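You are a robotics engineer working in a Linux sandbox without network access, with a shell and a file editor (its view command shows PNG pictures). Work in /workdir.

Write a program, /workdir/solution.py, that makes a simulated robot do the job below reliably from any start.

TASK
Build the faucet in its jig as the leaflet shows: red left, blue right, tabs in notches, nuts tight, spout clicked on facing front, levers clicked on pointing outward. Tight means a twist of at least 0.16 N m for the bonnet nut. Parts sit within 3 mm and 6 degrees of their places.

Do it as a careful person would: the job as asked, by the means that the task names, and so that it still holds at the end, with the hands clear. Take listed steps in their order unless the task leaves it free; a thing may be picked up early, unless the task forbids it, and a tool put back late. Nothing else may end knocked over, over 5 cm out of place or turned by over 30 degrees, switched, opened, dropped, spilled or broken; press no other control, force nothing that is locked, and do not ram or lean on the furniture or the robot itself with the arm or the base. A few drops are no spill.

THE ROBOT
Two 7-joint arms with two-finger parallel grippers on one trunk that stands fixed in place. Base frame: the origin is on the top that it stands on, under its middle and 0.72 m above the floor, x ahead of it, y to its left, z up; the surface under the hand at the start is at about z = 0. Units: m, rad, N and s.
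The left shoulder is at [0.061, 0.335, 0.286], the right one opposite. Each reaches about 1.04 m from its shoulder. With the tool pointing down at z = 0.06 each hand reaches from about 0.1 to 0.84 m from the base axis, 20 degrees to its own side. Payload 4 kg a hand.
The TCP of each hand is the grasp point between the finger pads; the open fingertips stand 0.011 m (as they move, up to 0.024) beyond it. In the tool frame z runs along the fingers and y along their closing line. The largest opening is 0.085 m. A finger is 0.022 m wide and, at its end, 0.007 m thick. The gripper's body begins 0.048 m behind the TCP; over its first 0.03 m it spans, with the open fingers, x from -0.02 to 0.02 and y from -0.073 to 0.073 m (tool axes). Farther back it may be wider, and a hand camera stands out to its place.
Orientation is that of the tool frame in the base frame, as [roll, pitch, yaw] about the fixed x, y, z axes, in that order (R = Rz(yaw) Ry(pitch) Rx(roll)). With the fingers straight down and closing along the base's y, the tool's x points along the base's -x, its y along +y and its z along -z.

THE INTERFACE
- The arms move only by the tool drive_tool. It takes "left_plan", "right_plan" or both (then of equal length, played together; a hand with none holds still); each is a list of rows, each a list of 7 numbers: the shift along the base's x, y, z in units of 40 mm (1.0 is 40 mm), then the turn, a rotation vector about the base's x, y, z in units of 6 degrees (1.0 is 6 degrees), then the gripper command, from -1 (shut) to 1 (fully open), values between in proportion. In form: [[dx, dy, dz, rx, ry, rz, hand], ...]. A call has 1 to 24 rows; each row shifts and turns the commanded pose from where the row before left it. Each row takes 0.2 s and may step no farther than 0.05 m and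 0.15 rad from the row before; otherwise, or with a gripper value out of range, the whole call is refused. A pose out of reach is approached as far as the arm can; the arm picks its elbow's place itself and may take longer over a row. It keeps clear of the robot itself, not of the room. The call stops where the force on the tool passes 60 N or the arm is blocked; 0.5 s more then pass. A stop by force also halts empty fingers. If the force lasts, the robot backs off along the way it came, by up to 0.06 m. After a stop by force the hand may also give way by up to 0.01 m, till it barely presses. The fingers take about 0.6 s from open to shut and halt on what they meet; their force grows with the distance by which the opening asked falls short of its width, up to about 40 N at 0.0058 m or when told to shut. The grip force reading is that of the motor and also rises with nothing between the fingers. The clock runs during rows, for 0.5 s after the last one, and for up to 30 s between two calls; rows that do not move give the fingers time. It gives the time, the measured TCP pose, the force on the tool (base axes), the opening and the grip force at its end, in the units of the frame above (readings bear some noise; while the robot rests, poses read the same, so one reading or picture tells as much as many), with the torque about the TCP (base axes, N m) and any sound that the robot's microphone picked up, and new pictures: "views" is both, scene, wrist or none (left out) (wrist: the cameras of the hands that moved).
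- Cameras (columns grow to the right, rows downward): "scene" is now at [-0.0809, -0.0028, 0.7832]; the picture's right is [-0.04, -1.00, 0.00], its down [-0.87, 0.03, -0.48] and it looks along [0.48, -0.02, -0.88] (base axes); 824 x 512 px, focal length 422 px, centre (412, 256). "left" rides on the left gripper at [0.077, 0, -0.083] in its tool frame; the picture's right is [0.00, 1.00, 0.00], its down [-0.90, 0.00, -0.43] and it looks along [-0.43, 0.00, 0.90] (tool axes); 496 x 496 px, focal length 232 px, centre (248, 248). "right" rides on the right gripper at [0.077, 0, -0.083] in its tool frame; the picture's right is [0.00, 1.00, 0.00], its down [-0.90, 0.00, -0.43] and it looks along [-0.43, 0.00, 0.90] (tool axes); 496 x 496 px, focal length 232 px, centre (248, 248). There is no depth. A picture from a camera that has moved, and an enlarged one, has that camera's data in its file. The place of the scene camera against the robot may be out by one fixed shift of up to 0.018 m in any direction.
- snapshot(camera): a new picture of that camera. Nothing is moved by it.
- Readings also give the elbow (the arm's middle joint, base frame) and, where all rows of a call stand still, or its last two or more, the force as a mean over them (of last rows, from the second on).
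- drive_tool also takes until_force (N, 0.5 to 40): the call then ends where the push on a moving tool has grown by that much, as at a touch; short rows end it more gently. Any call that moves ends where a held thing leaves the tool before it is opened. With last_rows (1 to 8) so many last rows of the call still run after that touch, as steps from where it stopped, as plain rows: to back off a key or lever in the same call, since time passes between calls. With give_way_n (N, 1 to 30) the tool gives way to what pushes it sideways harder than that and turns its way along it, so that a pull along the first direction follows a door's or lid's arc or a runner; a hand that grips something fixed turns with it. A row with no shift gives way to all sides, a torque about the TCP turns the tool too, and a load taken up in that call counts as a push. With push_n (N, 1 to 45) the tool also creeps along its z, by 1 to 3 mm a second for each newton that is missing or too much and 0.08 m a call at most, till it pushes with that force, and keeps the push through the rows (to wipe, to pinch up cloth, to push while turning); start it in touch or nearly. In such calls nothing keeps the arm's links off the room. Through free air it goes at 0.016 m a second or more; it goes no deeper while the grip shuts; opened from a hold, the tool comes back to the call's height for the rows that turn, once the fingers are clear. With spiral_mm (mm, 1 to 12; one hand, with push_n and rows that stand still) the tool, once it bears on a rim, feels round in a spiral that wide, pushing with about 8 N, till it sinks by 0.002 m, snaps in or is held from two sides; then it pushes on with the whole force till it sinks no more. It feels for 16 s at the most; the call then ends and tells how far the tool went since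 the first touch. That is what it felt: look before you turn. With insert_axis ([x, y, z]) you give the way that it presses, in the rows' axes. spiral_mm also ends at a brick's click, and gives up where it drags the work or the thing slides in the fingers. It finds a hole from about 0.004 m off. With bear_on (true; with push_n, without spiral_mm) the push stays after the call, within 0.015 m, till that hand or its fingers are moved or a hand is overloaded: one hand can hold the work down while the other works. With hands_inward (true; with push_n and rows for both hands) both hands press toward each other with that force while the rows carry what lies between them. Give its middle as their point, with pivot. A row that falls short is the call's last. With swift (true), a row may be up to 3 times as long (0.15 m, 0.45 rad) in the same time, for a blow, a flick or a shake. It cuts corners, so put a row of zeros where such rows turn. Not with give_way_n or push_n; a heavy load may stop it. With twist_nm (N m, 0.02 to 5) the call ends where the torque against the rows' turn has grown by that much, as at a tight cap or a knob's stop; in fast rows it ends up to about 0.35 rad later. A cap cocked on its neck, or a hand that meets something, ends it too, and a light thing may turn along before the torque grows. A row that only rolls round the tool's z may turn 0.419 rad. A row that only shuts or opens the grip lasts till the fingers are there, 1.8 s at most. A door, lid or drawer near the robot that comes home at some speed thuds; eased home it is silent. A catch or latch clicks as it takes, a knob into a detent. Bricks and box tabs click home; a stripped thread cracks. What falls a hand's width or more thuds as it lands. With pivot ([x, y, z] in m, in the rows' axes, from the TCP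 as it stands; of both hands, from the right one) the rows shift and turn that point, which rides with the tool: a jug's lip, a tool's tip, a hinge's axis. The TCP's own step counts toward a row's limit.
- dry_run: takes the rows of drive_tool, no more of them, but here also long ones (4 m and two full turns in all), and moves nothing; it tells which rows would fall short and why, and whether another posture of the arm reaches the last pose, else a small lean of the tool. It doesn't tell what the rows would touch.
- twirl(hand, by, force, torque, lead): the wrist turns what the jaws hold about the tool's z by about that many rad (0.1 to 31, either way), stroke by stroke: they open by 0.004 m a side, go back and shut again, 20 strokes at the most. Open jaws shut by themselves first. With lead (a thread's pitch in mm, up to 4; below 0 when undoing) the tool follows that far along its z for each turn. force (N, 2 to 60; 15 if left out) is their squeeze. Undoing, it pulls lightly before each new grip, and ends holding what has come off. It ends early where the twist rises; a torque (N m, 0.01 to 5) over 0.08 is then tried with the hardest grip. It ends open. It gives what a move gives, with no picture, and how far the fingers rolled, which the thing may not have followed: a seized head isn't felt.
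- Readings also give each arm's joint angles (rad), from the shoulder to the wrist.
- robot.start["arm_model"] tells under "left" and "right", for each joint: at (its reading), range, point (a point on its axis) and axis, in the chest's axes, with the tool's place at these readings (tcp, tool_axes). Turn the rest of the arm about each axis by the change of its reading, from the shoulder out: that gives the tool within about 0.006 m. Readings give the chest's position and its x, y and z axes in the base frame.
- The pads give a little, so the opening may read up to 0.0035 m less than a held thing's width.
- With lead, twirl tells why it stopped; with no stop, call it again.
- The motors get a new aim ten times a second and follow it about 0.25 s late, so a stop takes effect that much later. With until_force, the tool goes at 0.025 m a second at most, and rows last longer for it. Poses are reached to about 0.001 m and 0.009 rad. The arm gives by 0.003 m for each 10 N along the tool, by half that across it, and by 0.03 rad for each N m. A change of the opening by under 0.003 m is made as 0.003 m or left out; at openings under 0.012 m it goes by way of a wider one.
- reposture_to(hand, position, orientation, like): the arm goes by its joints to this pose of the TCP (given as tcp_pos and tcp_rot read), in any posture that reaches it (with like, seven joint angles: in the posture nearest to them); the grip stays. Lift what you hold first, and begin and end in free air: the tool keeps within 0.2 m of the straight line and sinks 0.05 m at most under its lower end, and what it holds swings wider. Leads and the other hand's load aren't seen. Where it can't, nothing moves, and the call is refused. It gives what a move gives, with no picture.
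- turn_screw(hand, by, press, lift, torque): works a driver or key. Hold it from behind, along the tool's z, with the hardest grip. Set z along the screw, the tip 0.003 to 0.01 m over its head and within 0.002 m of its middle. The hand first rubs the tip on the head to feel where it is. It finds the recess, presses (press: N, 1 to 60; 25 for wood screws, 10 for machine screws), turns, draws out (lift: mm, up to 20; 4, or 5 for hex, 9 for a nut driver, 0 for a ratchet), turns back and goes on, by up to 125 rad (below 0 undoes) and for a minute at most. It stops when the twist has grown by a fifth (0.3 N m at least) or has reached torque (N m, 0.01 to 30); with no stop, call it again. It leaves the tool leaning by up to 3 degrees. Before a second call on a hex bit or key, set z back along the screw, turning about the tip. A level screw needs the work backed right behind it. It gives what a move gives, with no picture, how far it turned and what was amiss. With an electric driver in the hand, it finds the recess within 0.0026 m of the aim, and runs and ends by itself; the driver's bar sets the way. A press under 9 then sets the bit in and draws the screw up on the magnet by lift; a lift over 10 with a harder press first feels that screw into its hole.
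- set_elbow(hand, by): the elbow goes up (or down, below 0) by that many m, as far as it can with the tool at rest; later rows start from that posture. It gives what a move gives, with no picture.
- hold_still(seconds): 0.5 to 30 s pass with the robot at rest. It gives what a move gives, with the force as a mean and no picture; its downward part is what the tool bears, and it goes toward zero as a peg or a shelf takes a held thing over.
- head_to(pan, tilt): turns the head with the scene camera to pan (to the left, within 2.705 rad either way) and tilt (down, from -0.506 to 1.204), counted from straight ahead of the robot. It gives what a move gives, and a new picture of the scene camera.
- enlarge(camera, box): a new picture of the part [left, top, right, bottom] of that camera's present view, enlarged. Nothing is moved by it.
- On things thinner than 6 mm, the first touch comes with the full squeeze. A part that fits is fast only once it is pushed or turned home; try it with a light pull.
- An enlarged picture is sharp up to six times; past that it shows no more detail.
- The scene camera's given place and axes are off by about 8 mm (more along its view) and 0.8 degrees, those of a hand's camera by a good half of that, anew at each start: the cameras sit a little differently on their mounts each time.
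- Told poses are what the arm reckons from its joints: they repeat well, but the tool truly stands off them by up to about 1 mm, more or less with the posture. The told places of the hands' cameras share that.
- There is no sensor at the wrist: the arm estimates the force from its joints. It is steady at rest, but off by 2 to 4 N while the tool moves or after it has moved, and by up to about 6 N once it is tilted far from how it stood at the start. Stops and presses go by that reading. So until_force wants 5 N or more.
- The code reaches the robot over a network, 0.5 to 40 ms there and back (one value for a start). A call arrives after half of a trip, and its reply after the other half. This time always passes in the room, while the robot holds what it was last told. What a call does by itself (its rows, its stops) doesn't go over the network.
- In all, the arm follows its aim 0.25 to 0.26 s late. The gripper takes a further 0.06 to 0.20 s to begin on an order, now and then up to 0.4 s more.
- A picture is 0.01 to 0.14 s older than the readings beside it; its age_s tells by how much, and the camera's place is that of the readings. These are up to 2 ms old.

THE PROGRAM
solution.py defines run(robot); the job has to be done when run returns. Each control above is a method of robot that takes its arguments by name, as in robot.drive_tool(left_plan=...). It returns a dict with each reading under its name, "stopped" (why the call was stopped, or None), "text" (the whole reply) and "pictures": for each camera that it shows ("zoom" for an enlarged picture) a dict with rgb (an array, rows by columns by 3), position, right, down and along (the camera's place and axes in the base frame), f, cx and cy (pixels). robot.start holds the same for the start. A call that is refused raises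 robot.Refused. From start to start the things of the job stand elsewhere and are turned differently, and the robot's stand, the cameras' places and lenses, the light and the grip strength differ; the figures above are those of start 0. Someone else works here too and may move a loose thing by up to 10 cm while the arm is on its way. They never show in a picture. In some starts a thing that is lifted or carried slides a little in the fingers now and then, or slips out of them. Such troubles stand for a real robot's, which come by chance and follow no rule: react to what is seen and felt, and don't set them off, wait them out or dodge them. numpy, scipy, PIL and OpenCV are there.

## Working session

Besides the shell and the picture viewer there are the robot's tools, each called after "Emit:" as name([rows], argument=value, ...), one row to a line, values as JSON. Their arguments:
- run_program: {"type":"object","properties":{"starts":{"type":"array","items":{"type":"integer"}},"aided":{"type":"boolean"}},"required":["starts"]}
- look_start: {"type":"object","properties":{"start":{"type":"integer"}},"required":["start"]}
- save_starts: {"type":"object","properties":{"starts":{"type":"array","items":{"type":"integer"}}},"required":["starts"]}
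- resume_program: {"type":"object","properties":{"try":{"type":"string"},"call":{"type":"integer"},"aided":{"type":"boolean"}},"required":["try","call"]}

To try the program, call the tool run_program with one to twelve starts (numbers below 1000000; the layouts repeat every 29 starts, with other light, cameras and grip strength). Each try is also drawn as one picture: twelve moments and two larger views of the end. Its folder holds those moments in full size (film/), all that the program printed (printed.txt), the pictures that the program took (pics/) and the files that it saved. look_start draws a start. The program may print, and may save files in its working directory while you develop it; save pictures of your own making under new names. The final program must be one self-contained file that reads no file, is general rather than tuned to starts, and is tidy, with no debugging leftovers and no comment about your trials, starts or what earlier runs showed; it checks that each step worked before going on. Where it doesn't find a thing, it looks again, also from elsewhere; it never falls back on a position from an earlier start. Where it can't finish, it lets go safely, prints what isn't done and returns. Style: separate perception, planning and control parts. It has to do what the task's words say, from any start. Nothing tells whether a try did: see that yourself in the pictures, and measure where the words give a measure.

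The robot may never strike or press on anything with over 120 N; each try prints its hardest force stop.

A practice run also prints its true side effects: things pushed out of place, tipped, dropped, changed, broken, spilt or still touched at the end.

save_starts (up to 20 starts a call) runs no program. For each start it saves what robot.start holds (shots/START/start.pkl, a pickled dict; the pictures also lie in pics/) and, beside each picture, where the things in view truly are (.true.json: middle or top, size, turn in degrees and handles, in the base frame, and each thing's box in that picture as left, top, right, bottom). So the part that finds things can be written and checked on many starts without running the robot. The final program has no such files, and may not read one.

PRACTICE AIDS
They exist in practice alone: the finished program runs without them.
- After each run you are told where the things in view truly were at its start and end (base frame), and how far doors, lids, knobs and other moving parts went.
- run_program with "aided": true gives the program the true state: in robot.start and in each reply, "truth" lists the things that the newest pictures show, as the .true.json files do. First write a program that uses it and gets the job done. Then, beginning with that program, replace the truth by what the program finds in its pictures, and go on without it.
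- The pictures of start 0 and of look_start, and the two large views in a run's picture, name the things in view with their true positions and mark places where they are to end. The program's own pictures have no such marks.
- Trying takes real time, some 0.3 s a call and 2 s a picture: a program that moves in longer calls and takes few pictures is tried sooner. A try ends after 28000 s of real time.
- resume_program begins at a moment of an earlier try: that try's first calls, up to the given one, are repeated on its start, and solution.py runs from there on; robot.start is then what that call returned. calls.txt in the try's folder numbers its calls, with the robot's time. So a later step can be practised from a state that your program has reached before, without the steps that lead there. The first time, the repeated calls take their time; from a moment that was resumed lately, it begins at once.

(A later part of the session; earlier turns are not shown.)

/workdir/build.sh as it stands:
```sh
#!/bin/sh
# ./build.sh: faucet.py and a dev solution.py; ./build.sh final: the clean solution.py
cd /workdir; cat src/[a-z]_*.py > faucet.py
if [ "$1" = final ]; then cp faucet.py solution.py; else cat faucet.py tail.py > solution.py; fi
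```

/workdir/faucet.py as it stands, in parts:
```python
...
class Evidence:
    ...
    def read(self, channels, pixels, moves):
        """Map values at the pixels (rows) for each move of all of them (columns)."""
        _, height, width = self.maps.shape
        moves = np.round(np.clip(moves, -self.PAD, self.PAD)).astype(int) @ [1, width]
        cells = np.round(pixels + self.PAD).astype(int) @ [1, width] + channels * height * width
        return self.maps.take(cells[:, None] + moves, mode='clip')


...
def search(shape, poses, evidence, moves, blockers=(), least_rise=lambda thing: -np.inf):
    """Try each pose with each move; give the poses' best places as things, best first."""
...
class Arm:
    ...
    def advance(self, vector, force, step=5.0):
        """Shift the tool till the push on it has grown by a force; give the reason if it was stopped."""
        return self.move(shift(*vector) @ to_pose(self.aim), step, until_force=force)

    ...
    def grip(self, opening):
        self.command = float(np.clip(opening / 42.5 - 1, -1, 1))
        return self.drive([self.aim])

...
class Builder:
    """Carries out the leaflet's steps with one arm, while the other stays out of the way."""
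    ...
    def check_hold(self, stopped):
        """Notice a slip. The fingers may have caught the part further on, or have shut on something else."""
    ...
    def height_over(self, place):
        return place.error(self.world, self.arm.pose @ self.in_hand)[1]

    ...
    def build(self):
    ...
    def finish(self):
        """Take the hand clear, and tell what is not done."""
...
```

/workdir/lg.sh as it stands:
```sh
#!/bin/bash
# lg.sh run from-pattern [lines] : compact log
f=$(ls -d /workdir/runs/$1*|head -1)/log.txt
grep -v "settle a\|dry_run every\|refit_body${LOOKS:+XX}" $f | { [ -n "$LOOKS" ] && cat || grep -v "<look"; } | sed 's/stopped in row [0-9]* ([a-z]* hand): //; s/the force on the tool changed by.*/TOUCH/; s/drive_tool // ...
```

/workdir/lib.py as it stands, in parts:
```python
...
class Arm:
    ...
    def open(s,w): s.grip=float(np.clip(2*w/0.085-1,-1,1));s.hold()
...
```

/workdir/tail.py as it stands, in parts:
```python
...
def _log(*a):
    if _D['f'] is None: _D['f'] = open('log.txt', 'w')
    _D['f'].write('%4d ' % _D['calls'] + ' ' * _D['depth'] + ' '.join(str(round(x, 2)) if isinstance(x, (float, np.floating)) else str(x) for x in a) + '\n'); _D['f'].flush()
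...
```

```bash
cd /workdir && ls hook.py 2>&1; ./lg.sh "033*start206" "fill left lever" 75
```

```text
ls: cannot access 'hook.py': No such file or directory
 398 fill left lever ==================== t 800.8 cpu 152.36 wait 1218.75
 398 inspect
 403 <locate red lever 0.68 [144.1 49.7 12. 6.7 106.1] ERR[-0.5 0. -0.9 0.7 0.1] (1.5s)
 405 <plan_step mounts False cost 5.85 w 9.4 lean 0.0 open 23.4 23.4 [143. 70.9 47.4 8.8 17.8 104.1] [250. -71.5 49.2 8.4 24.6 118.4] (1.6s)
 405 take
 406 grip 24.0
 409 <quality 0.59 [144.2 50.4 12.2 7. 106.3] ERR[-0.5 0.8 -0.8 1. 0.3] 
 410 . {'until_force': 9} t 818.6 [143.3 70.4 46.6] F [2. -0.2 1. ] w 24.0 None 
 415 grip 8.8
 415 <take opening 8.8 of 9.4 
 417 set_down
 421 <fit_in_hand 1 0.58 change [-0.1 0.3 0.4] [-1.2 -0.3 0.5] ERR[-1. 1. -0.4 -1.7 -0. ] 
 422 <hold_at miss [-0.2 0.4 -0.4] [-0. 0.1 -0. ] 
 423 . {'until_force': 5} t 831.0 [250.3 -72.4 48.9] F [1.2 -0.5 1.8] w 8.8 None 
 425 inspect
 431 <locate red lever 0.59 [253.1 -89.5 13.4 18.9 118.5] ERR[0. 0.7 -1.9 0.9 -0.5] (1.3s)
 431 <locate red lever 0.59 [253.2 -89.4 13.7 18.9 118.5] ERR[0. 0.6 -1.6 0.9 -0.5] (3.3s)
 431 <locate red lever 0.59 [253.1 -89.5 13.6 18.9 118.5] ERR[0. 0.6 -1.7 0.9 -0.5] (1.4s)
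 432 <plan_step mounts True cost 7.77 w 22.8 lean 0.16 open 36.8 36.8 [246. -82.9 41.8 -12.7 -13.9 119.5] [472. 62.8 142.3 0.2 0. 0.9] 
 432 take
 433 grip 36.4
 436 <quality 0.62 [253.4 -89.3 13.5 19. 119.2] ERR[-0. 0.6 -1.9 1. 0.2] 
 439 . {'until_force': 9} t 855.8 [246.2 -83.5 42.4] F [0.8 -1.6 0.7] w 36.4 None 
 440 grip 22.8
 440 <take opening 22.8 of 22.8 
 442 carry
 446 <fit_in_hand 1 0.6 change [0. -0.4 0.7] [0.2 4.8 -0. ] ERR[2.1 -0.3 -4.8 3.9 0.3] 
 446 insert
 447 <hold_at miss [-0.1 0.2 0.5] [0. -0. -0.3] 
 448 . {'until_force': 6} t 869.4 [469.4 62.6 143. ] F [3. -3. 3.5] w 22.8 None 
 448 <push_on at [1.1 -0.4 0.2 -0.2] 
 448 drive_home
 450 examine
 458 <locate red lever 0.66 [472.2 60.9 112.7 6.6 0.9] ERR[1.3 -1.5 -1.1 1.6 -1.1] 
 458 <examine True off place [0.9 0.3 6.7 0.3] fast False ERR[1.3 -1.5 -1.1 1.6 -1.1] (13.7s)
 458 press
 460 . {} t 895.0 [437. 157.5 235. ] F [2. 1. -1.2] w 0.0 the held thing left the tool; the comman 
 460 SETBACK press the hand was stopped on its way: the held thing left the tool; the commanded pose is now the measured one
 460 make_safe
 461 inspect
 467 <locate red lever 0.7 [471.3 62.4 112.8 4.9 2. ] ERR[0.3 -0.1 -1. -0.1 -0. ] (1.4s)
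 467 examine
 473 <locate red lever 0.62 [471.2 62.3 112.5 6.1 1.8] ERR[0.3 0. -1.6 1.1 -0.2] 
 473 <examine True off place [0.6 0.1 6.3 1. ] fast False ERR[0.3 0. -1.6 1.1 -0.2] (12.0s)
 473 press
 478 . {'until_force': 6} t 928.4 [471.9 63.5 159.4] F [1.6 -1.7 0.6] w 0.0 TOUCH
 479 bear aim [471.9 63.5 155.4] at [472. 63.6 159.2] F [0.6 -0.6 6. ] 
 480 . {} t 929.9 [471.7 63.7 158.2] F [-1.7 0.9 12.5] w 0.0 None ['heard: snap']
 480 bear aim [471.8 63.5 151.4] at [471.7 63.7 158.2] F [-1.7 0.9 12.5] 
 481 bear aim [471.7 63.7 158.2] at [471.9 64.7 158.1] F [2.6 -1.7 0.4] 
 482 examine
 492 <locate red lever 0.58 [470.4 63.1 111.2 0. 0.6] ERR[-0.3 0.4 -0.9 0. 0.6] 
 492 <examine True off place [0.3 -1.2 0.2 -0.1] fast True ERR[-0.3 0.4 -0.9 0. 0.6] (11.6s)
 492 fill right lever ==================== t 950.6 cpu 202.52 wait 1386.71
 492 inspect
 497 <locate blue lever 0.61 [194.7 77.8 10.3 0. -89.8] ERR[-0.2 0.5 -0.9 0. 0.2] (1.4s)
 498 <plan_step mounts True cost 2.68 w 22.8 lean 0.17 open 36.8 36.8 [194.8 74.7 40. 10. 0. 90.2] [365.6 62.1 142.2 0.3 -10. 0.6] 
 498 take
 499 grip 36.8
 502 <quality 0.64 [195.5 78.4 10.5 0.2 -90. ] ERR[0.5 1.1 -0.7 0.2 0. ] 
 504 . {'until_force': 9} t 966.4 [195.6 75.2 40.9] F [1.2 -0.4 1.2] w 36.8 None 
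 505 grip 22.8
 505 <take opening 22.8 of 22.8 
 507 carry
 510 <fit_in_hand 1 0.67 change [0.1 -0.2 -0.5] [0.4 -0.3 0.7] ERR[1. -0.7 -0.9 0.4 -0.2] 
 510 insert
 514 <hold_at miss [-0.3 0.3 0.4] [0.3 -0.2 -0.1] 
 515 . {'until_force': 6} t 979.8 [366.6 61.4 142.2] F [2.2 0. 1.2] w 22.8 TOUCH
 515 <push_on at [1.1 -0.1 0.4 -0.2] 
 515 drive_home
 517 examine
 525 <locate blue lever 0.58 [368.5 61.9 113. 0. -179.6] ERR[0.2 0.7 -0.1 0. 0.4] 
 525 <examine True off place [0.3 0.6 0.2 -0.2] fast False ERR[0.2 0.7 -0.1 0. 0.4] (13.5s)
 525 press
 533 . {'until_force': 6} t 1014.4 [369.2 61.1 159.4] F [0.5 -0.7 1.3] w 0.0 TOUCH
```

```bash
cd /workdir && ./lg.sh "033*start212" "fill left lever" 140 | grep -v "locate\|bear aim"
```

```text
 431 fill left lever ==================== t 849.1 cpu 162.79 wait 1316.79
 431 inspect
 437 <plan_step mounts False cost 6.38 w 9.4 lean 0.0 open 23.4 23.4 [694.7 -52.4 39.8 -0.1 -3.8 -181.2] [474.2 -219.3 33.2 34.7 13.4 -93.4] (1.0s)
 437 take
 438 grip 23.1
 441 <quality 0.56 [666.3 -56. 17.3 33.6 -1.7] ERR[-0.4 -0.4 -0.2 0.6 0.3] 
 444 . {'until_force': 9} t 871.8 [694.1 -52. 38.4] F [1.7 1.3 1.7] w 23.1 None 
 445 grip 8.8
 445 <take opening 8.8 of 9.4 
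 447 set_down
 451 <fit_in_hand 1 0.67 change [-0.6 -0.3 0.6] [-0.7 3. -0.2] ERR[0.4 -0. 0.5 2.2 -0.9] 
 452 <hold_at miss [-0.2 -0.3 -0.6] [-0.3 -0.1 0.1] 
 453 . {'until_force': 5} t 882.8 [474.5 -217.6 32.6] F [0.7 1.5 3. ] w 8.8 None 
 455 inspect
 463 <plan_step mounts True cost 2.63 w 22.8 lean 0.27 open 36.8 36.8 [473.6 -223.4 30. -18.5 6.9 -88. ] [329.1 -63.8 141.2 -0.3 0. 1.2] 
 463 take
 464 grip 36.4
 467 <quality 0.54 [470.2 -232.5 2.6 19.2 92.9] ERR[0.5 -0.4 -0.6 1.2 -0.1] 
 469 . {'until_force': 9} t 906.2 [473.1 -223.3 29.3] F [0.5 0.8 1.7] w 36.4 None 
 470 grip 22.8
 470 <take opening 22.8 of 22.8 
 472 carry
 477 <fit_in_hand 1 0.63 change [0.3 -0.2 0.1] [-0.2 0.8 0.5] ERR[0.3 -0.2 -0.1 -0. -0.2] 
 477 insert
 479 <hold_at miss [0.5 -0. 0.3] [-0.1 -0. 0.1] 
 480 . {'until_force': 6} t 921.2 [328.7 -62.8 141.2] F [0.9 0.9 2.4] w 22.8 TOUCH
 480 <push_on at [0.7 -0.1 0.2 0.1] 
 480 drive_home
 482 examine
 490 <examine True off place [1.5 -1.2 0.3 0.6] fast False ERR[-1.3 0.1 -0.8 -4. -1. ] (14.0s)
 490 press
 496 . {'until_force': 6} t 954.9 [327.5 -62.5 159.6] F [0.9 1.3 1.1] w 0.0 TOUCH
 498 . {} t 956.3 [327.6 -62.9 158.3] F [0.1 0. 16.7] w 0.0 None ['heard: snap']
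 500 examine
 508 <examine True off place [0.6 -1.8 0.3 2.5] fast True ERR[-0.5 -0.6 -1.4 0. -0.6] (11.5s)
 508 fill right lever ==================== t 975.6 cpu 202.83 wait 1443.47
 508 inspect
 515 <plan_step mounts True cost 0.54 w 22.8 lean 0.28 open 36.8 36.8 [605. -78.3 39.2 -0. 0. -90.2] [430.3 -61.2 141.2 -0.3 0. -179.1] 
 515 take
 516 grip 36.4
 519 <quality 0.6 [604.8 -78.7 10.7 0.1 90. ] ERR[-0.2 -1.4 -0.5 0.1 0. ] 
 521 . {'until_force': 9} t 997.0 [605. -79. 39.2] F [1.9 0.7 1. ] w 36.4 None 
 522 grip 22.8
 522 <take opening 22.8 of 22.8 
 524 carry
 527 <fit_in_hand 1 0.66 change [0.5 -0. 0.5] [-0.3 0.8 -0.5] ERR[-0.7 -0.6 -0.7 0.8 -0.5] 
 527 insert
 529 <hold_at miss [-0.2 0.3 -0.6] [-0.1 0.1 -0.2] 
 530 . {'until_force': 6} t 1008.7 [429.6 -61.4 142. ] F [0.2 0. 1. ] w 22.8 TOUCH
 530 <push_on at [0.8 -0.3 0.1 -0.2] 
 530 drive_home
 532 examine
 539 <examine True off place [0.4 1.1 0.3 -0.1] fast False ERR[-0. -0.4 0.4 0. -0.2] (13.2s)
 539 press
 545 . {'until_force': 6} t 1039.7 [431.3 -61.2 159.8] F [0.8 0.4 1.7] w 0.0 TOUCH
 547 . {} t 1041.1 [430.8 -61.3 158.6] F [-0.2 -0.3 12.5] w 0.0 None ['heard: snap']
 549 examine
 560 <examine True off place [0.2 -1.1 0.3 -0. ] fast True ERR[0.6 -0.2 -0.8 0. -0.3] (12.2s)
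 560 review
 560 examine
 565 <examine True off place [0.2 0.2 0.3 0. ] fast False ERR[0.1 -1. 0.1 0. 0. ] (13.4s)
 565 review
 565 examine
 570 <examine True off place [0.7 0.5 0.3 -0.2] fast True ERR[0.2 -0.5 -1.8 0. -0.3] (13.0s)
 570 review
 570 examine
 575 <examine True off place [0.5 -1. 0.3 3.2] fast True ERR[0.2 -1.1 -0.7 0. -0.2] (12.0s)
 575 finish
 575 make_safe
 577 RSS 284
 577 END cpu 273.71 wait 1578.74 real 2847.33
```

```bash
cd /workdir && cat > t/levers.py <<'EOF'
import glob,re,sys,numpy as np
rows=[]
for f in sorted(sum([glob.glob(f'runs/{r}_start*/log.txt') for r in sys.argv[1:]],[])):
    L=open(f).read().splitlines();cur=None;prev=None;pressed=False
    for l in L:
        m=re.search(r' fill (.*?) =',l)
        if m: cur=m.group(1);prev=None
        if re.search(r'\d+ +review',l): cur=None
        if cur and 'lever' in cur:
            if re.search(r'\d+ +press$',l): pressed=True
            m=re.search(r'<examine True off place \[(.*?)\] fast (\w+) ERR\[(.*?)\]',l)
            if m:
                o=np.array(m.group(1).split(),float);e=np.array(m.group(3).split(),float)
                t=(o[3],o[3]-e[4],o[2]-e[3],e[0],e[1])
                if pressed and prev: rows.append((f.split('/')[1],cur,*prev,*t[:2]))
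                prev=t;pressed=False
for r in rows:
    if abs(r[-1])>1.5 or abs(r[3])>2.5: print(r[0],r[1],'before est %.1f true %.1f lean %.1f err %.1f %.1f | after est %.1f true %.1f'%r[2:])
a=np.array([r[2:] for r in rows]);print(len(a),'rms',np.sqrt((a**2).mean(0)).round(2))
EOF
python t/levers.py 030 031 032 033
```

```text
030_start40 left lever before est 2.9 true 2.3 lean 3.9 err -0.4 0.9 | after est -1.7 true -1.8
030_start77 left lever before est 2.9 true 3.2 lean 4.1 err -0.9 0.5 | after est -0.4 true -0.7
031_start108 left lever before est 1.5 true 1.6 lean 6.0 err 0.3 -0.8 | after est -2.0 true -2.1
031_start110 right lever before est 0.7 true 0.4 lean 0.2 err 0.8 -0.6 | after est 1.0 true 1.6
031_start121 left lever before est 3.4 true 3.4 lean 3.9 err 0.8 0.9 | after est 0.1 true 0.7
031_start122 left lever before est -3.6 true -3.5 lean 5.0 err 0.3 -1.1 | after est -0.5 true 0.1
032_start141 left lever before est 2.9 true 2.8 lean 4.0 err -0.0 -0.7 | after est -0.5 true -0.4
032_start143 left lever before est 2.7 true 2.8 lean 5.1 err 0.3 -0.1 | after est 0.2 true -0.2
033_start205 left lever before est 3.7 true 4.4 lean 5.1 err 0.3 0.3 | after est 0.4 true 0.3
033_start212 left lever before est 0.6 true 1.6 lean 4.3 err -1.3 0.1 | after est 2.5 true 3.1
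85 rms [1.28 1.31 3.63 0.68 0.69 0.76 0.83]
```

```bash
cd /workdir; for s in 201 208 211; do grep -h -B3 -A3 "SLIP" runs/033_start$s/log.txt | grep -v "settle a" | cut -c1-190; echo ------; done; ./lg.sh "033*start201" "fill collar" 90 | grep -v "locate" ; cat t/hook_drop.py
```

```text
 187   <take opening 30.8 of 31 
 189   carry
 190    . drive_tool {} t 271.2 [694.6  82.1 154.4] F [ 1.9 -0.9  1.8] w 0.0 stopped in row 5 (left hand): the held thing left the tool; the comman 
 191    SLIP at [694.9  82.1 154.6  -0.    0.  150.1] in ['carry', 'travel', 'go', 'check']
 191    SETBACK carry the part slipped out of the fingers
 191   make_safe
 191   survey
--
 288   <take opening 33.1 of 34 
 290   carry
 292    . drive_tool {} t 631.7 [428.1  55.  171.7] F [1.4 0.8 1.4] w 0.0 stopped in row 7 (left hand): the held thing left the tool; the comman 
 293    SLIP at [428.1  55.  171.8  -0.1  -0.  117.2] in ['carry', 'travel', 'go', 'check']
 293    SETBACK carry the part slipped out of the fingers
 293   make_safe
 293   survey
--
 597   <take opening 22.9 of 22.8 
 599   carry
 600    . drive_tool {} t 1189.9 [134.9  75.7 191.7] F [2.  0.6 1.4] w 0.0 stopped in row 5 (left hand): the held thing left the tool; the comman 
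 601    SLIP at [135.3  75.7 192.2  10.   -0.1  89.8] in ['carry', 'travel', 'go', 'check']
 601    SETBACK carry the part slipped out of the fingers
 601   make_safe
 601   survey
------
 249   <take opening 30.9 of 31 
 251   . drive_tool {} t 461.4 [695.8  11.2  70. ] F [-1.3 -0.1 -0.1] w 0.0 stopped in row 2 (left hand): the held thing left the tool; the comman 
 252   . drive_tool {} t 462.0 [695.7  11.3  69.9] F [-1.3 -0.2  0. ] w 0.0 stopped in row 1 (left hand): the held thing left the tool; the comman 
 252   SLIP at [695.7  11.3  69.9  -0.   -0.1 149.8] in ['fill', 'fetch', 'lift', 'check']
 252   make_safe
 252   survey
 256    <look 49 [639.   52.1 300.4  -0.2  -0.2 269.9] 
------
 431   <take opening 23.2 of 22.8 
 433   carry
 434    . drive_tool {} t 873.4 [254.8 -72.  171.8] F [-0.2 -0.7  0. ] w 0.0 stopped in row 5 (left hand): the held thing left the tool; the comman 
 435    SLIP at [255.1 -72.2 171.9 -12.8 -12.3 -32. ] in ['carry', 'travel', 'go', 'check']
 435    SETBACK carry the part slipped out of the fingers
 435   make_safe
 435   survey
------
 275 fill collar ==================== t 608.9 cpu 68.62 wait 1057.21
 275 inspect
 280 <plan_step mounts True cost 1.49 w 34 lean 0.2 open 48 40 [494.9 -6.3 38.2 0. 0. 88.7] [420.3 61.4 89.4 0.1 0.1 120.6] 
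 280 take
 281 grip 48.1
 284 <quality 0.74 [495.9 -5.5 12.8 0.4 -1.4] ERR[-0.1 0.4 0.8 0.4 0. ] 
 286 . {'until_force': 9} t 624.2 [496.1 -6.3 38.1] F [3. 0.2 3.5] w 48.1 None 
 288 grip 33.1
 288 <take opening 33.1 of 34 
 290 carry
 292 . {} t 631.7 [428.1 55. 171.7] F [1.4 0.8 1.4] w 0.0 the held thing left the tool; the comman 
 293 SLIP at [428.1 55. 171.8 -0.1 -0. 117.2] in ['carry', 'travel', 'go', 'check']
 293 SETBACK carry the part slipped out of the fingers
 293 make_safe
 293 survey
 308 spot_parts
 308 <spot_parts ['collar'] (2.3s)
 308 spot_parts
 308 <spot_parts [] 
 308 inspect
 313 <plan_step NONE (24.5s)
 313 make_room
 313 <plan_push [490.5 -40.5 40.6 -6.2 23.2 240. ] [-37.2 21.5 0. ] [449.6 -31.6 34.3 179.7 -179.9] (21.1s)
 313 push_along
 317 . {'until_force': 9} t 696.9 [491.2 -40.1 40. ] F [0.8 0.1 1.8] w 0.0 None 
 318 . {'until_force': 9} t 699.2 [454.2 -18.4 40.2] F [2. -1.7 -0.2] w 0.0 None 
 319 make_safe
 319 inspect
 327 <plan_step mounts False cost 36.54 w 34 lean 115.67 open 48 48 [419.1 -14.9 50.3 -30.2 -1.3 272.2] [472.8 230.8 36.9 -61.8 -0.1 183.1] (27.3s)
 327 take
 328 grip 48.1
 331 <quality 0.4 [419.3 -22.2 34.6 179.7 178.7] ERR[-0.6 0.8 0.6 -0.3 0. ] 
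 332 . {'until_force': 9} t 744.8 [419.2 -14.3 50.1] F [0.6 0.1 2. ] w 48.1 None 
 333 grip 33.1
 333 <take opening 33.1 of 34 
 335 set_down
 339 <fit_in_hand 1 0.65 change [-0.2 -0.2 -0.2] [-0.2 -0.2 0.3] ERR[0.2 1.7 0.2 0.2 0. ] 
 342 <hold_at miss [0.2 0.3 0.6] [-0.3 -0.4 -0.2] 
 343 . {'until_force': 5} t 759.0 [473.2 230.4 35.4] F [1. 0.3 0.8] w 33.1 None 
 345 inspect
 351 sift collar [490.9 187.3 18.2]
 352 <plan_step mounts False cost 14.81 w 34 lean 90.0 open 48 48 [495. 207.5 26.2 -60.4 2.1 88.3] [483.5 221.7 34.1 -28.8 8.4 255.2] (30.3s)
 352 take
 353 grip 48.1
 355 ELBOW set from 70.85 to 46.28 [263. 627. 504.1] moved [0.3 -0.5 -0.2]
 357 <quality 0.65 [495.2 191.1 22.2 179.6 -92.5] ERR[0.2 0. 0.2 -0.4 0. ] 
 358 . {'until_force': 9} t 810.6 [495.1 207.9 26.6] F [0.5 0.4 2.2] w 48.1 None 
 359 grip 32.4
 359 <take opening 32.4 of 34 
 361 set_down
 366 <fit_in_hand 1 0.68 change [0.6 -0.8 0.9] [0.1 -0.2 0.3] ERR[-0. -0.6 0.5 -0.5 0. ] 
 369 <hold_at miss [0.2 0.4 -0.2] [-0.5 -0. -0.3] 
 370 . {'until_force': 5} t 826.4 [484. 221.8 34.7] F [0. -0.7 4.1] w 32.4 None 
 372 inspect
 379 <plan_step mounts False cost 9.66 w 34 lean 24.0 open 48 48 [480.4 197. 32.8 27.4 -9.9 250.2] [164.1 -76.1 36.7 24.5 -44.7 28.7] (1.6s)
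 379 take
 380 grip 48.4
 383 <quality 0.31 [486. 211.7 17.2 104.5 65.2] ERR[-0.6 0.7 -0.6 0.5 0. ] 
 386 . {'until_force': 9} t 848.7 [480.8 197.6 33.5] F [0.2 -0.2 2.4] w 48.4 None 
 387 grip 34.0
 387 <take opening 34.0 of 34 
 389 set_down
 394 <fit_in_hand 1 0.77 change [0.4 -0.4 -0.7] [0. 0.8 -0.3] ERR[-0.2 0.2 0. 0.6 0. ] 
 396 <hold_at miss [-0.1 -0.2 -0.2] [0. 0.1 -0. ] 
 397 . {'until_force': 5} t 866.9 [163.8 -76.3 35.8] F [-0.4 -0.7 5.5] w 34.0 TOUCH
 399 inspect
 406 <plan_step mounts True cost 1.3 w 34 lean 0.2 open 48 40 [176. -69. 37.8 0. 0. 104.4] [420.3 61.4 89.4 0.1 0.1 120.6] 
 406 take
# practice only: let parts go in mid-carry, to exercise the recovery
def _run(robot):
    rng = np.random.default_rng(int(abs(robot.start['left_tcp_pos'][0] * 1e7 + robot.start['pictures']['scene']['position'][0] * 1e9)) + 1)
    todo, st = {}, dict(place=None, row=None)
    follow, rows, fill = Arm.follow, Arm.rows, Builder.fill
    def _rows(arm, states):
        R = rows(arm, states)
        if st['row'] is not None and sys._getframe(1).f_code.co_name == 'drive':
            for r in R:
                st['row'] -= np.linalg.norm(r[:3]) * 40
                if st['row'] < 0: r[6] = float(np.clip((_D['b'].width + 8) / 42.5 - 1, -1, 1))
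        return R
    def _follow(arm, corners):
        b = _D['b']
        if b.held and todo.get(st['place']) and 'carry' in [f.name for f in traceback.extract_stack()]:
            todo[st['place']] = False
            P = np.array([arm.aim, *corners])[:, :3]
            st['row'] = rng.uniform(0, 0.9) * np.linalg.norm(np.diff(P, axis=0), axis=1).sum()
            _log('HOOK DROP after', st['row'], P.tolist() and P.round())
            for c in corners:
                r = follow(arm, [c])
                if r or st['row'] < 0: break
            st['row'] = None
            arm.grip(b.width + 8); arm.grip(0)
            return r
        return follow(arm, corners)
    def _missing(b):
        wanted = [p.kind for p in b.places if p not in b.filled and p not in st.setdefault('skip', [])]
        for part in b.world.loose:
            if part.kind in wanted: wanted.remove(part.kind)
        return wanted
    def _fill(b, place):
        if place in st.setdefault('skip', []): return
        st['place'] = place.name
        todo.setdefault(place.name, rng.random() < dict(spout=.9, rod=.7, collar=.6).get(place.kind.name, .45))
        try: fill(b, place)
        except Impasse as e:
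            _log('IMPASSE', e); print('IMPASSE', e); b.make_safe(); st['skip'].append(place)
            if 'cartridge' in place.name: st['skip'] += [p for p in b.places if p.name.split()[0] == place.name.split()[0]]
    review = Builder.review
    Builder.review = lambda b, p: review(b, p) if p in b.filled else None
    Arm.follow, Arm.rows, Builder.fill, Builder.missing = _follow, _rows, _fill, _missing
    import builtins
    globals()['print'] = lambda *a: None if 'slipped' in str(a) else builtins.print(*a)
    b = Builder(robot)
    try: b.build()
    except Exception as e: print('Giving up', e)
    b.finish()
```

```bash
cd /workdir && cat > t/hook_post.py <<'EOF'
# practice only: let parts go just over their place, to exercise the recovery
def _run(robot):
    rng = np.random.default_rng(int(abs(robot.start['left_tcp_pos'][0] * 1e7 + robot.start['pictures']['scene']['position'][0] * 1e9)) + 1)
    todo, push_on = {}, Builder.push_on
    def _push_on(b, place):
        if todo.setdefault(place.name, rng.random() < 0.55):
            todo[place.name] = False
            h = b.height_over(place); a = rng.uniform(0, 0.8); c = rng.uniform(a, min(a + 0.5, 1))
            _log('HOOK DROP at', h * (1 - a), 'shut at', h * (1 - c))
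            b.arm.advance([0, 0, -h * a - 0.01], 6, step=4); b.arm.grip(b.width + 6)
            b.arm.advance([0, 0, -h * (c - a) - 0.01], 6, step=4); b.arm.grip(0)
            _log('HOOK opening', b.arm.opening)
            b.check_hold('the held thing left the tool')
        return push_on(b, place)
    Builder.push_on = _push_on
    import builtins
    globals()['print'] = lambda *a: None if 'slipped' in str(a) else builtins.print(*a)
    b = Builder(robot)
    try: b.build()
    except Exception as e: print('Giving up', e)
    b.finish()
EOF
cp t/hook_post.py hook.py && ./build.sh
```

```text
(no output)
```

Emit:
run_program(starts=[213,215,217,219,223,226], aided=true)

```text
start 213: the program ran to its end; ended at 2086 s after 974 calls; force stops 0; side effects: none; picture: runs/034_start213/film.png
truly, at the start (base frame, m): red valve cartridge middle [0.718, -0.043, 0.042], turned 104.0 degrees; packing ring middle [0.63, 0.082, 0.022], turned 180.0 degrees; handle bell middle [0.265, 0.077, 0.035], turned -180.0 degrees; blue valve cartridge middle [0.785, 0.005, 0.009], turned -89.0 degrees; packing ring middle [0.63, 0.017, 0.022], turned -180.0 degrees; handle bell middle [0.288, -0.031, 0.035], turned 91.0 degrees; spout collar middle [0.73, 0.16, 0.011], turned 40.0 degrees; lift rod middle [0.64, -0.053, 0.051], turned -180.0 degrees; bonnet nut middle [0.706, 0.093, 0.02], turned 55.0 degrees; red dot lever middle [0.135, 0.053, 0.024], turned 90.0 degrees; bonnet nut middle [0.695, 0.012, 0.02], turned 180.0 degrees; blue dot lever middle [0.205, 0.055, 0.024], turned -111.0 degrees; gooseneck spout middle [0.415, -0.058, 0.082], turned -90.0 degrees; leaflet middle [0.437, -0.265, 0.133], turned -178.0 degrees; faucet body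 middle [0.42, 0.062, 0.06], turned 180.0 degrees; faucet parts board middle [0.42, -0.008, 0.036], turned 180.0 degrees
truly, at the end (base frame, m): red valve cartridge middle [0.472, 0.062, 0.094], turned -180.0 degrees; packing ring middle [0.472, 0.062, 0.092], turned 179.0 degrees; handle bell middle [0.265, 0.077, 0.035], turned 180.0 degrees; blue valve cartridge middle [0.37, 0.061, 0.094], turned 1.0 degrees; packing ring middle [0.37, 0.062, 0.092], turned 165.0 degrees; handle bell middle [0.288, -0.031, 0.035], turned 91.0 degrees; spout collar middle [0.421, 0.061, 0.075], turned 12.0 degrees; lift rod middle [0.64, -0.053, 0.051], turned -180.0 degrees; bonnet nut middle [0.37, 0.061, 0.089], turned -93.0 degrees; red dot lever middle [0.135, 0.053, 0.024], turned 90.0 degrees; bonnet nut middle [0.472, 0.062, 0.089], turned 0.0 degrees; blue dot lever middle [0.205, 0.055, 0.024], turned -111.0 degrees; gooseneck spout middle [0.415, -0.058, 0.082], turned -90.0 degrees; leaflet middle [0.437, -0.265, 0.133], turned -178.0 degrees
right cartridge: the part is no longer where it was
right cartridge: the part is not where it was expected
collar: the part is not where it was expected
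collar: the part is not where it was expected
collar: the part is not where it was expected
collar: the part is not where it was expected
collar: the part is not where it was expected
collar: the part is not where it was expected
collar: the part is not where it was expected
collar: the part is not where it was expected
collar: the part is not where it was expected
collar: the part is not where it was expected
collar: the part is not where it was expected
collar: the part is not where it was expected
collar: the part is not where it was expected
collar: the part is not where it was expected
collar: the part is not where it was expected
collar: the part is not where it was expected
collar: the part is not where it was expected
collar: the part is not where it was expected
collar: the part is not where it was expected
Giving up the collar could not be fitted
Not fitted: collar, left bell, right bell, lift rod, spout, left lever, right lever

start 215: the program ran to its end; ended at 1834 s after 854 calls; force stops 0; side effects: none; picture: runs/034_start215/film.png
truly, at the start (base frame, m): red valve cartridge middle [0.546, 0.087, 0.042], turned 21.0 degrees; packing ring middle [0.63, 0.082, 0.022], turned -180.0 degrees; handle bell middle [0.229, -0.034, 0.035], turned -154.0 degrees; blue valve cartridge middle [0.528, 0.17, 0.03], turned -179.0 degrees; packing ring middle [0.63, 0.017, 0.022], turned -180.0 degrees; handle bell middle [0.189, 0.154, 0.023], turned -152.0 degrees; spout collar middle [0.54, 0.016, 0.023], turned -129.0 degrees; lift rod middle [0.639, -0.054, 0.051], turned -180.0 degrees; bonnet nut middle [0.695, 0.082, 0.02], turned -180.0 degrees; red dot lever middle [0.135, 0.053, 0.024], turned 90.0 degrees; bonnet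 nut middle [0.706, -0.001, 0.02], turned 35.0 degrees; blue dot lever middle [0.195, 0.053, 0.024], turned -90.0 degrees; gooseneck spout middle [0.415, -0.058, 0.082], turned -90.0 degrees; faucet body middle [0.42, 0.062, 0.06], turned 180.0 degrees; leaflet middle [0.431, -0.275, 0.133], turned -179.0 degrees; faucet parts board middle [0.42, -0.008, 0.036], turned 180.0 degrees
truly, at the end (base frame, m): red valve cartridge middle [0.472, 0.062, 0.094], turned 1.0 degrees; packing ring middle [0.472, 0.061, 0.092], turned 171.0 degrees; handle bell middle [0.229, -0.034, 0.035], turned -154.0 degrees; blue valve cartridge middle [0.37, 0.061, 0.094], turned -180.0 degrees; packing ring middle [0.37, 0.06, 0.092], turned 158.0 degrees; handle bell middle [0.189, 0.154, 0.023], turned -152.0 degrees; spout collar middle [0.421, 0.061, 0.075], turned -168.0 degrees; lift rod middle [0.639, -0.054, 0.051], turned -180.0 degrees; bonnet nut middle [0.472, 0.063, 0.089], turned 47.0 degrees; red dot lever middle [0.135, 0.053, 0.024], turned 90.0 degrees; bonnet nut middle [0.37, 0.061, 0.089], turned -69.0 degrees; blue dot lever middle [0.195, 0.053, 0.024], turned -90.0 degrees; gooseneck spout middle [0.415, -0.058, 0.082], turned -90.0 degrees; leaflet middle [0.431, -0.275, 0.133], turned -179.0 degrees
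right nut: the part is no longer where it was
right nut: the part is not where it was expected
collar: the part is not where it was expected
collar: the part is not where it was expected
collar: the part is not where it was expected
collar: the part is not where it was expected
collar: the part is not where it was expected
collar: the part is not where it was expected
collar: the part is not where it was expected
collar: the part is not where it was expected
collar: the part is not where it was expected
collar: the part is not where it was expected
collar: the part is not where it was expected
collar: the part is not where it was expected
collar: the part is not where it was expected
collar: the part is not where it was expected
collar: the part is not where it was expected
collar: the part is not where it was expected
collar: the part is not where it was expected
collar: the part is not where it was expected
collar: the part is not where it was expected
Giving up the collar could not be fitted
Not fitted: collar, left bell, right bell, lift rod, spout, left lever, right lever

start 217: the program ran to its end; ended at 1934 s after 895 calls; force stops 0; side effects: none; picture: runs/034_start217/film.png
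truly, at the start (base frame, m): red valve cartridge middle [0.493, 0.152, 0.03], turned -29.0 degrees; packing ring middle [0.63, 0.082, 0.022], turned 180.0 degrees; handle bell middle [0.178, -0.038, 0.035], turned -82.0 degrees; blue valve cartridge middle [0.553, 0.049, 0.042], turned 171.0 degrees; packing ring middle [0.63, 0.017, 0.022], turned -180.0 degrees; handle bell middle [0.319, -0.034, 0.035], turned 3.0 degrees; spout collar middle [0.497, -0.013, 0.023], turned -21.0 degrees; lift rod middle [0.64, -0.053, 0.051], turned -180.0 degrees; bonnet nut middle [0.695, 0.082, 0.02], turned 180.0 degrees; red dot lever middle [0.135, 0.053, 0.024], turned 90.0 degrees; bonnet nut middle [0.696, 0.031, 0.02], turned 101.0 degrees; blue dot lever middle [0.195, 0.053, 0.024], turned -90.0 degrees; gooseneck spout middle [0.415, -0.058, 0.082], turned -90.0 degrees; faucet body middle [0.42, 0.062, 0.06], turned 180.0 degrees; leaflet middle [0.43, -0.269, 0.133], turned -179.0 degrees; faucet parts board middle [0.42, -0.008, 0.036], turned 180.0 degrees
truly, at the end (base frame, m): red valve cartridge middle [0.471, 0.062, 0.094], turned 0.0 degrees; packing ring middle [0.472, 0.062, 0.092], turned 169.0 degrees; handle bell middle [0.178, -0.038, 0.035], turned -82.0 degrees; blue valve cartridge middle [0.369, 0.061, 0.094], turned 180.0 degrees; packing ring middle [0.369, 0.061, 0.092], turned 163.0 degrees; handle bell middle [0.319, -0.034, 0.035], turned 2.0 degrees; spout collar middle [0.42, 0.062, 0.075], turned 12.0 degrees; lift rod middle [0.64, -0.053, 0.051], turned -180.0 degrees; bonnet nut middle [0.471, 0.063, 0.089], turned 15.0 degrees; red dot lever middle [0.135, 0.053, 0.024], turned 90.0 degrees; bonnet nut middle [0.369, 0.061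, 0.089], turned -30.0 degrees; blue dot lever middle [0.195, 0.053, 0.024], turned -90.0 degrees; gooseneck spout middle [0.415, -0.058, 0.082], turned -90.0 degrees; leaflet middle [0.43, -0.269, 0.133], turned -179.0 degrees
collar: the part is not where it was expected
collar: the part is not where it was expected
collar: the part is not where it was expected
collar: the part is not where it was expected
collar: the part is not where it was expected
collar: the part is not where it was expected
collar: the part is not where it was expected
collar: the part is not where it was expected
collar: the part is not where it was expected
collar: the part is not where it was expected
collar: the part is not where it was expected
collar: the part is not where it was expected
collar: the part is not where it was expected
collar: the part is not where it was expected
collar: the part is not where it was expected
collar: the part is not where it was expected
collar: the part is not where it was expected
collar: the part is not where it was expected
collar: the part is not where it was expected
Giving up the collar could not be fitted
Not fitted: collar, left bell, right bell, lift rod, spout, left lever, right lever

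start 219: the program ran to its end; ended at 1352 s after 760 calls; force stops 0; side effects: none; picture: runs/034_start219/film.png
truly, at the start (base frame, m): red valve cartridge middle [0.515, 0.149, 0.03], turned 158.0 degrees; packing ring middle [0.63, 0.082, 0.022], turned 180.0 degrees; handle bell middle [0.265, 0.077, 0.035], turned -180.0 degrees; blue valve cartridge middle [0.525, 0.002, 0.042], turned 133.0 degrees; packing ring middle [0.63, 0.017, 0.022], turned 180.0 degrees; handle bell middle [0.193, 0.164, 0.023], turned -76.0 degrees; spout collar middle [0.568, 0.168, 0.011], turned 91.0 degrees; lift rod middle [0.64, -0.053, 0.051], turned -180.0 degrees; bonnet nut middle [0.707, 0.091, 0.02], turned -148.0 degrees; red dot lever middle [0.135, 0.053, 0.024], turned 90.0 degrees; bonnet nut middle [0.688, -0.008, 0.02], turned 57.0 degrees; blue dot lever middle [0.195, 0.053, 0.024], turned -90.0 degrees; gooseneck spout middle [0.415, -0.058, 0.082], turned -90.0 degrees; faucet body middle [0.42, 0.062, 0.06], turned 180.0 degrees; leaflet middle [0.457, -0.284, 0.133], turned 179.0 degrees; faucet parts board middle [0.42, -0.008, 0.036], turned 180.0 degrees
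truly, at the end (base frame, m): red valve cartridge middle [0.471, 0.062, 0.094], turned -179.0 degrees; packing ring middle [0.471, 0.062, 0.092], turned -178.0 degrees; handle bell middle [0.471, 0.062, 0.087], turned -156.0 degrees; blue valve cartridge middle [0.369, 0.061, 0.094], turned -180.0 degrees; packing ring middle [0.369, 0.061, 0.092], turned -68.0 degrees; handle bell middle [0.368, 0.061, 0.087], turned -70.0 degrees; spout collar middle [0.42, 0.062, 0.075], turned 111.0 degrees; lift rod middle [0.418, 0.04, 0.103], turned 166.0 degrees; bonnet nut middle [0.368, 0.061, 0.089], turned 31.0 degrees; red dot lever middle [0.495, 0.062, 0.125], turned -180.0 degrees; blue dot lever middle [0.344, 0.061, 0.125], turned -179.0 degrees; gooseneck spout middle [0.419, 0.107, 0.157], turned -179.0 degrees; leaflet middle [0.457, -0.284, 0.133], turned 179.0 degrees
collar: the part slid between the fingers
The faucet is built.

start 223: the program ran to its end; ended at 1481 s after 827 calls; force stops 0; side effects: none; picture: runs/034_start223/film.png
truly, at the start (base frame, m): red valve cartridge middle [0.731, 0.163, 0.03], turned -29.0 degrees; packing ring middle [0.63, 0.082, 0.022], turned 180.0 degrees; handle bell middle [0.218, 0.172, 0.023], turned 110.0 degrees; blue valve cartridge middle [0.46, -0.013, 0.042], turned -118.0 degrees; packing ring middle [0.63, 0.017, 0.022], turned -180.0 degrees; handle bell middle [0.273, -0.039, 0.035], turned 94.0 degrees; spout collar middle [0.517, -0.019, 0.023], turned -162.0 degrees; lift rod middle [0.64, -0.053, 0.051], turned -180.0 degrees; bonnet nut middle [0.679, 0.101, 0.02], turned 33.0 degrees; red dot lever middle [0.122, 0.076, 0.02], turned -34.0 degrees; bonnet nut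 middle [0.695, 0.012, 0.02], turned 180.0 degrees; blue dot lever middle [0.195, 0.053, 0.024], turned -90.0 degrees; gooseneck spout middle [0.415, -0.058, 0.082], turned -90.0 degrees; leaflet middle [0.462, -0.273, 0.133], turned 177.0 degrees; faucet body middle [0.42, 0.062, 0.06], turned 180.0 degrees; faucet parts board middle [0.42, -0.008, 0.036], turned 180.0 degrees
truly, at the end (base frame, m): red valve cartridge middle [0.471, 0.062, 0.094], turned 0.0 degrees; packing ring middle [0.471, 0.062, 0.092], turned 117.0 degrees; handle bell middle [0.368, 0.061, 0.087], turned 106.0 degrees; blue valve cartridge middle [0.369, 0.062, 0.094], turned 0.0 degrees; packing ring middle [0.369, 0.061, 0.092], turned 157.0 degrees; handle bell middle [0.47, 0.062, 0.087], turned 119.0 degrees; spout collar middle [0.42, 0.062, 0.075], turned 157.0 degrees; lift rod middle [0.419, 0.042, 0.103], turned 167.0 degrees; bonnet nut middle [0.471, 0.063, 0.089], turned -135.0 degrees; red dot lever middle [0.495, 0.063, 0.125], turned -180.0 degrees; bonnet nut middle [0.369, 0.062, 0.089], turned 32.0 degrees; blue dot lever middle [0.345, 0.062, 0.125], turned -180.0 degrees; gooseneck spout middle [0.419, 0.107, 0.157], turned -179.0 degrees; leaflet middle [0.462, -0.273, 0.133], turned 177.0 degrees
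The faucet is built.

start 226: the program ran to its end; ended at 1999 s after 918 calls; force stops 0; side effects: none; picture: runs/034_start226/film.png
truly, at the start (base frame, m): red valve cartridge middle [0.332, 0.005, 0.042], turned -16.0 degrees; packing ring middle [0.17, -0.082, 0.022], turned 0.0 degrees; handle bell middle [0.535, -0.077, 0.035], turned 0.0 degrees; blue valve cartridge middle [0.276, 0.023, 0.042], turned 15.0 degrees; packing ring middle [0.17, -0.017, 0.022], turned 0.0 degrees; handle bell middle [0.535, 0.008, 0.035], turned 0.0 degrees; spout collar middle [0.172, -0.172, 0.011], turned -144.0 degrees; lift rod middle [0.16, 0.053, 0.051], turned 0.0 degrees; bonnet nut middle [0.105, -0.082, 0.02], turned 0.0 degrees; red dot lever middle [0.689, -0.051, 0.017], turned 168.0 degrees; bonnet nut middle [0.105, -0.012, 0.02], turned 0.0 degrees; blue dot lever middle [0.605, -0.053, 0.024], turned 90.0 degrees; gooseneck spout middle [0.385, 0.058, 0.082], turned 90.0 degrees; faucet body middle [0.38, -0.062, 0.06], turned 0.0 degrees; leaflet middle [0.44, 0.269, 0.133], turned 4.0 degrees; faucet parts board middle [0.38, 0.008, 0.036], turned 0.0 degrees
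truly, at the end (base frame, m): red valve cartridge middle [0.329, -0.062, 0.094], turned -1.0 degrees; packing ring middle [0.329, -0.062, 0.092], turned -29.0 degrees; handle bell middle [0.535, -0.077, 0.035], turned 0.0 degrees; blue valve cartridge middle [0.43, -0.061, 0.094], turned 0.0 degrees; packing ring middle [0.43, -0.061, 0.092], turned -32.0 degrees; handle bell middle [0.535, 0.008, 0.035], turned 0.0 degrees; spout collar middle [0.38, -0.062, 0.075], turned -119.0 degrees; lift rod middle [0.16, 0.053, 0.051], turned 0.0 degrees; bonnet nut middle [0.328, -0.063, 0.089], turned 180.0 degrees; red dot lever middle [0.689, -0.052, 0.017], turned 173.0 degrees; bonnet nut middle [0.43, -0.062, 0.089], turned 48.0 degrees; blue dot lever middle [0.605, -0.053, 0.024], turned 90.0 degrees; gooseneck spout middle [0.385, 0.058, 0.082], turned 90.0 degrees; leaflet middle [0.44, 0.269, 0.133], turned 4.0 degrees
collar: the part is not where it was expected
collar: the part is not where it was expected
collar: the part is not where it was expected
collar: the part is not where it was expected
collar: the part is not where it was expected
collar: the part is not where it was expected
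collar: the part is not where it was expected
collar: the part is not where it was expected
collar: the part is not where it was expected
collar: the part is not where it was expected
collar: the part is not where it was expected
collar: the part is not where it was expected
collar: the part is not where it was expected
collar: the part is not where it was expected
collar: the part is not where it was expected
collar: the part is not where it was expected
collar: the part is not where it was expected
collar: the part is not where it was expected
Giving up the collar could not be fitted
Not fitted: collar, left bell, right bell, lift rod, spout, left lever, right lever
```

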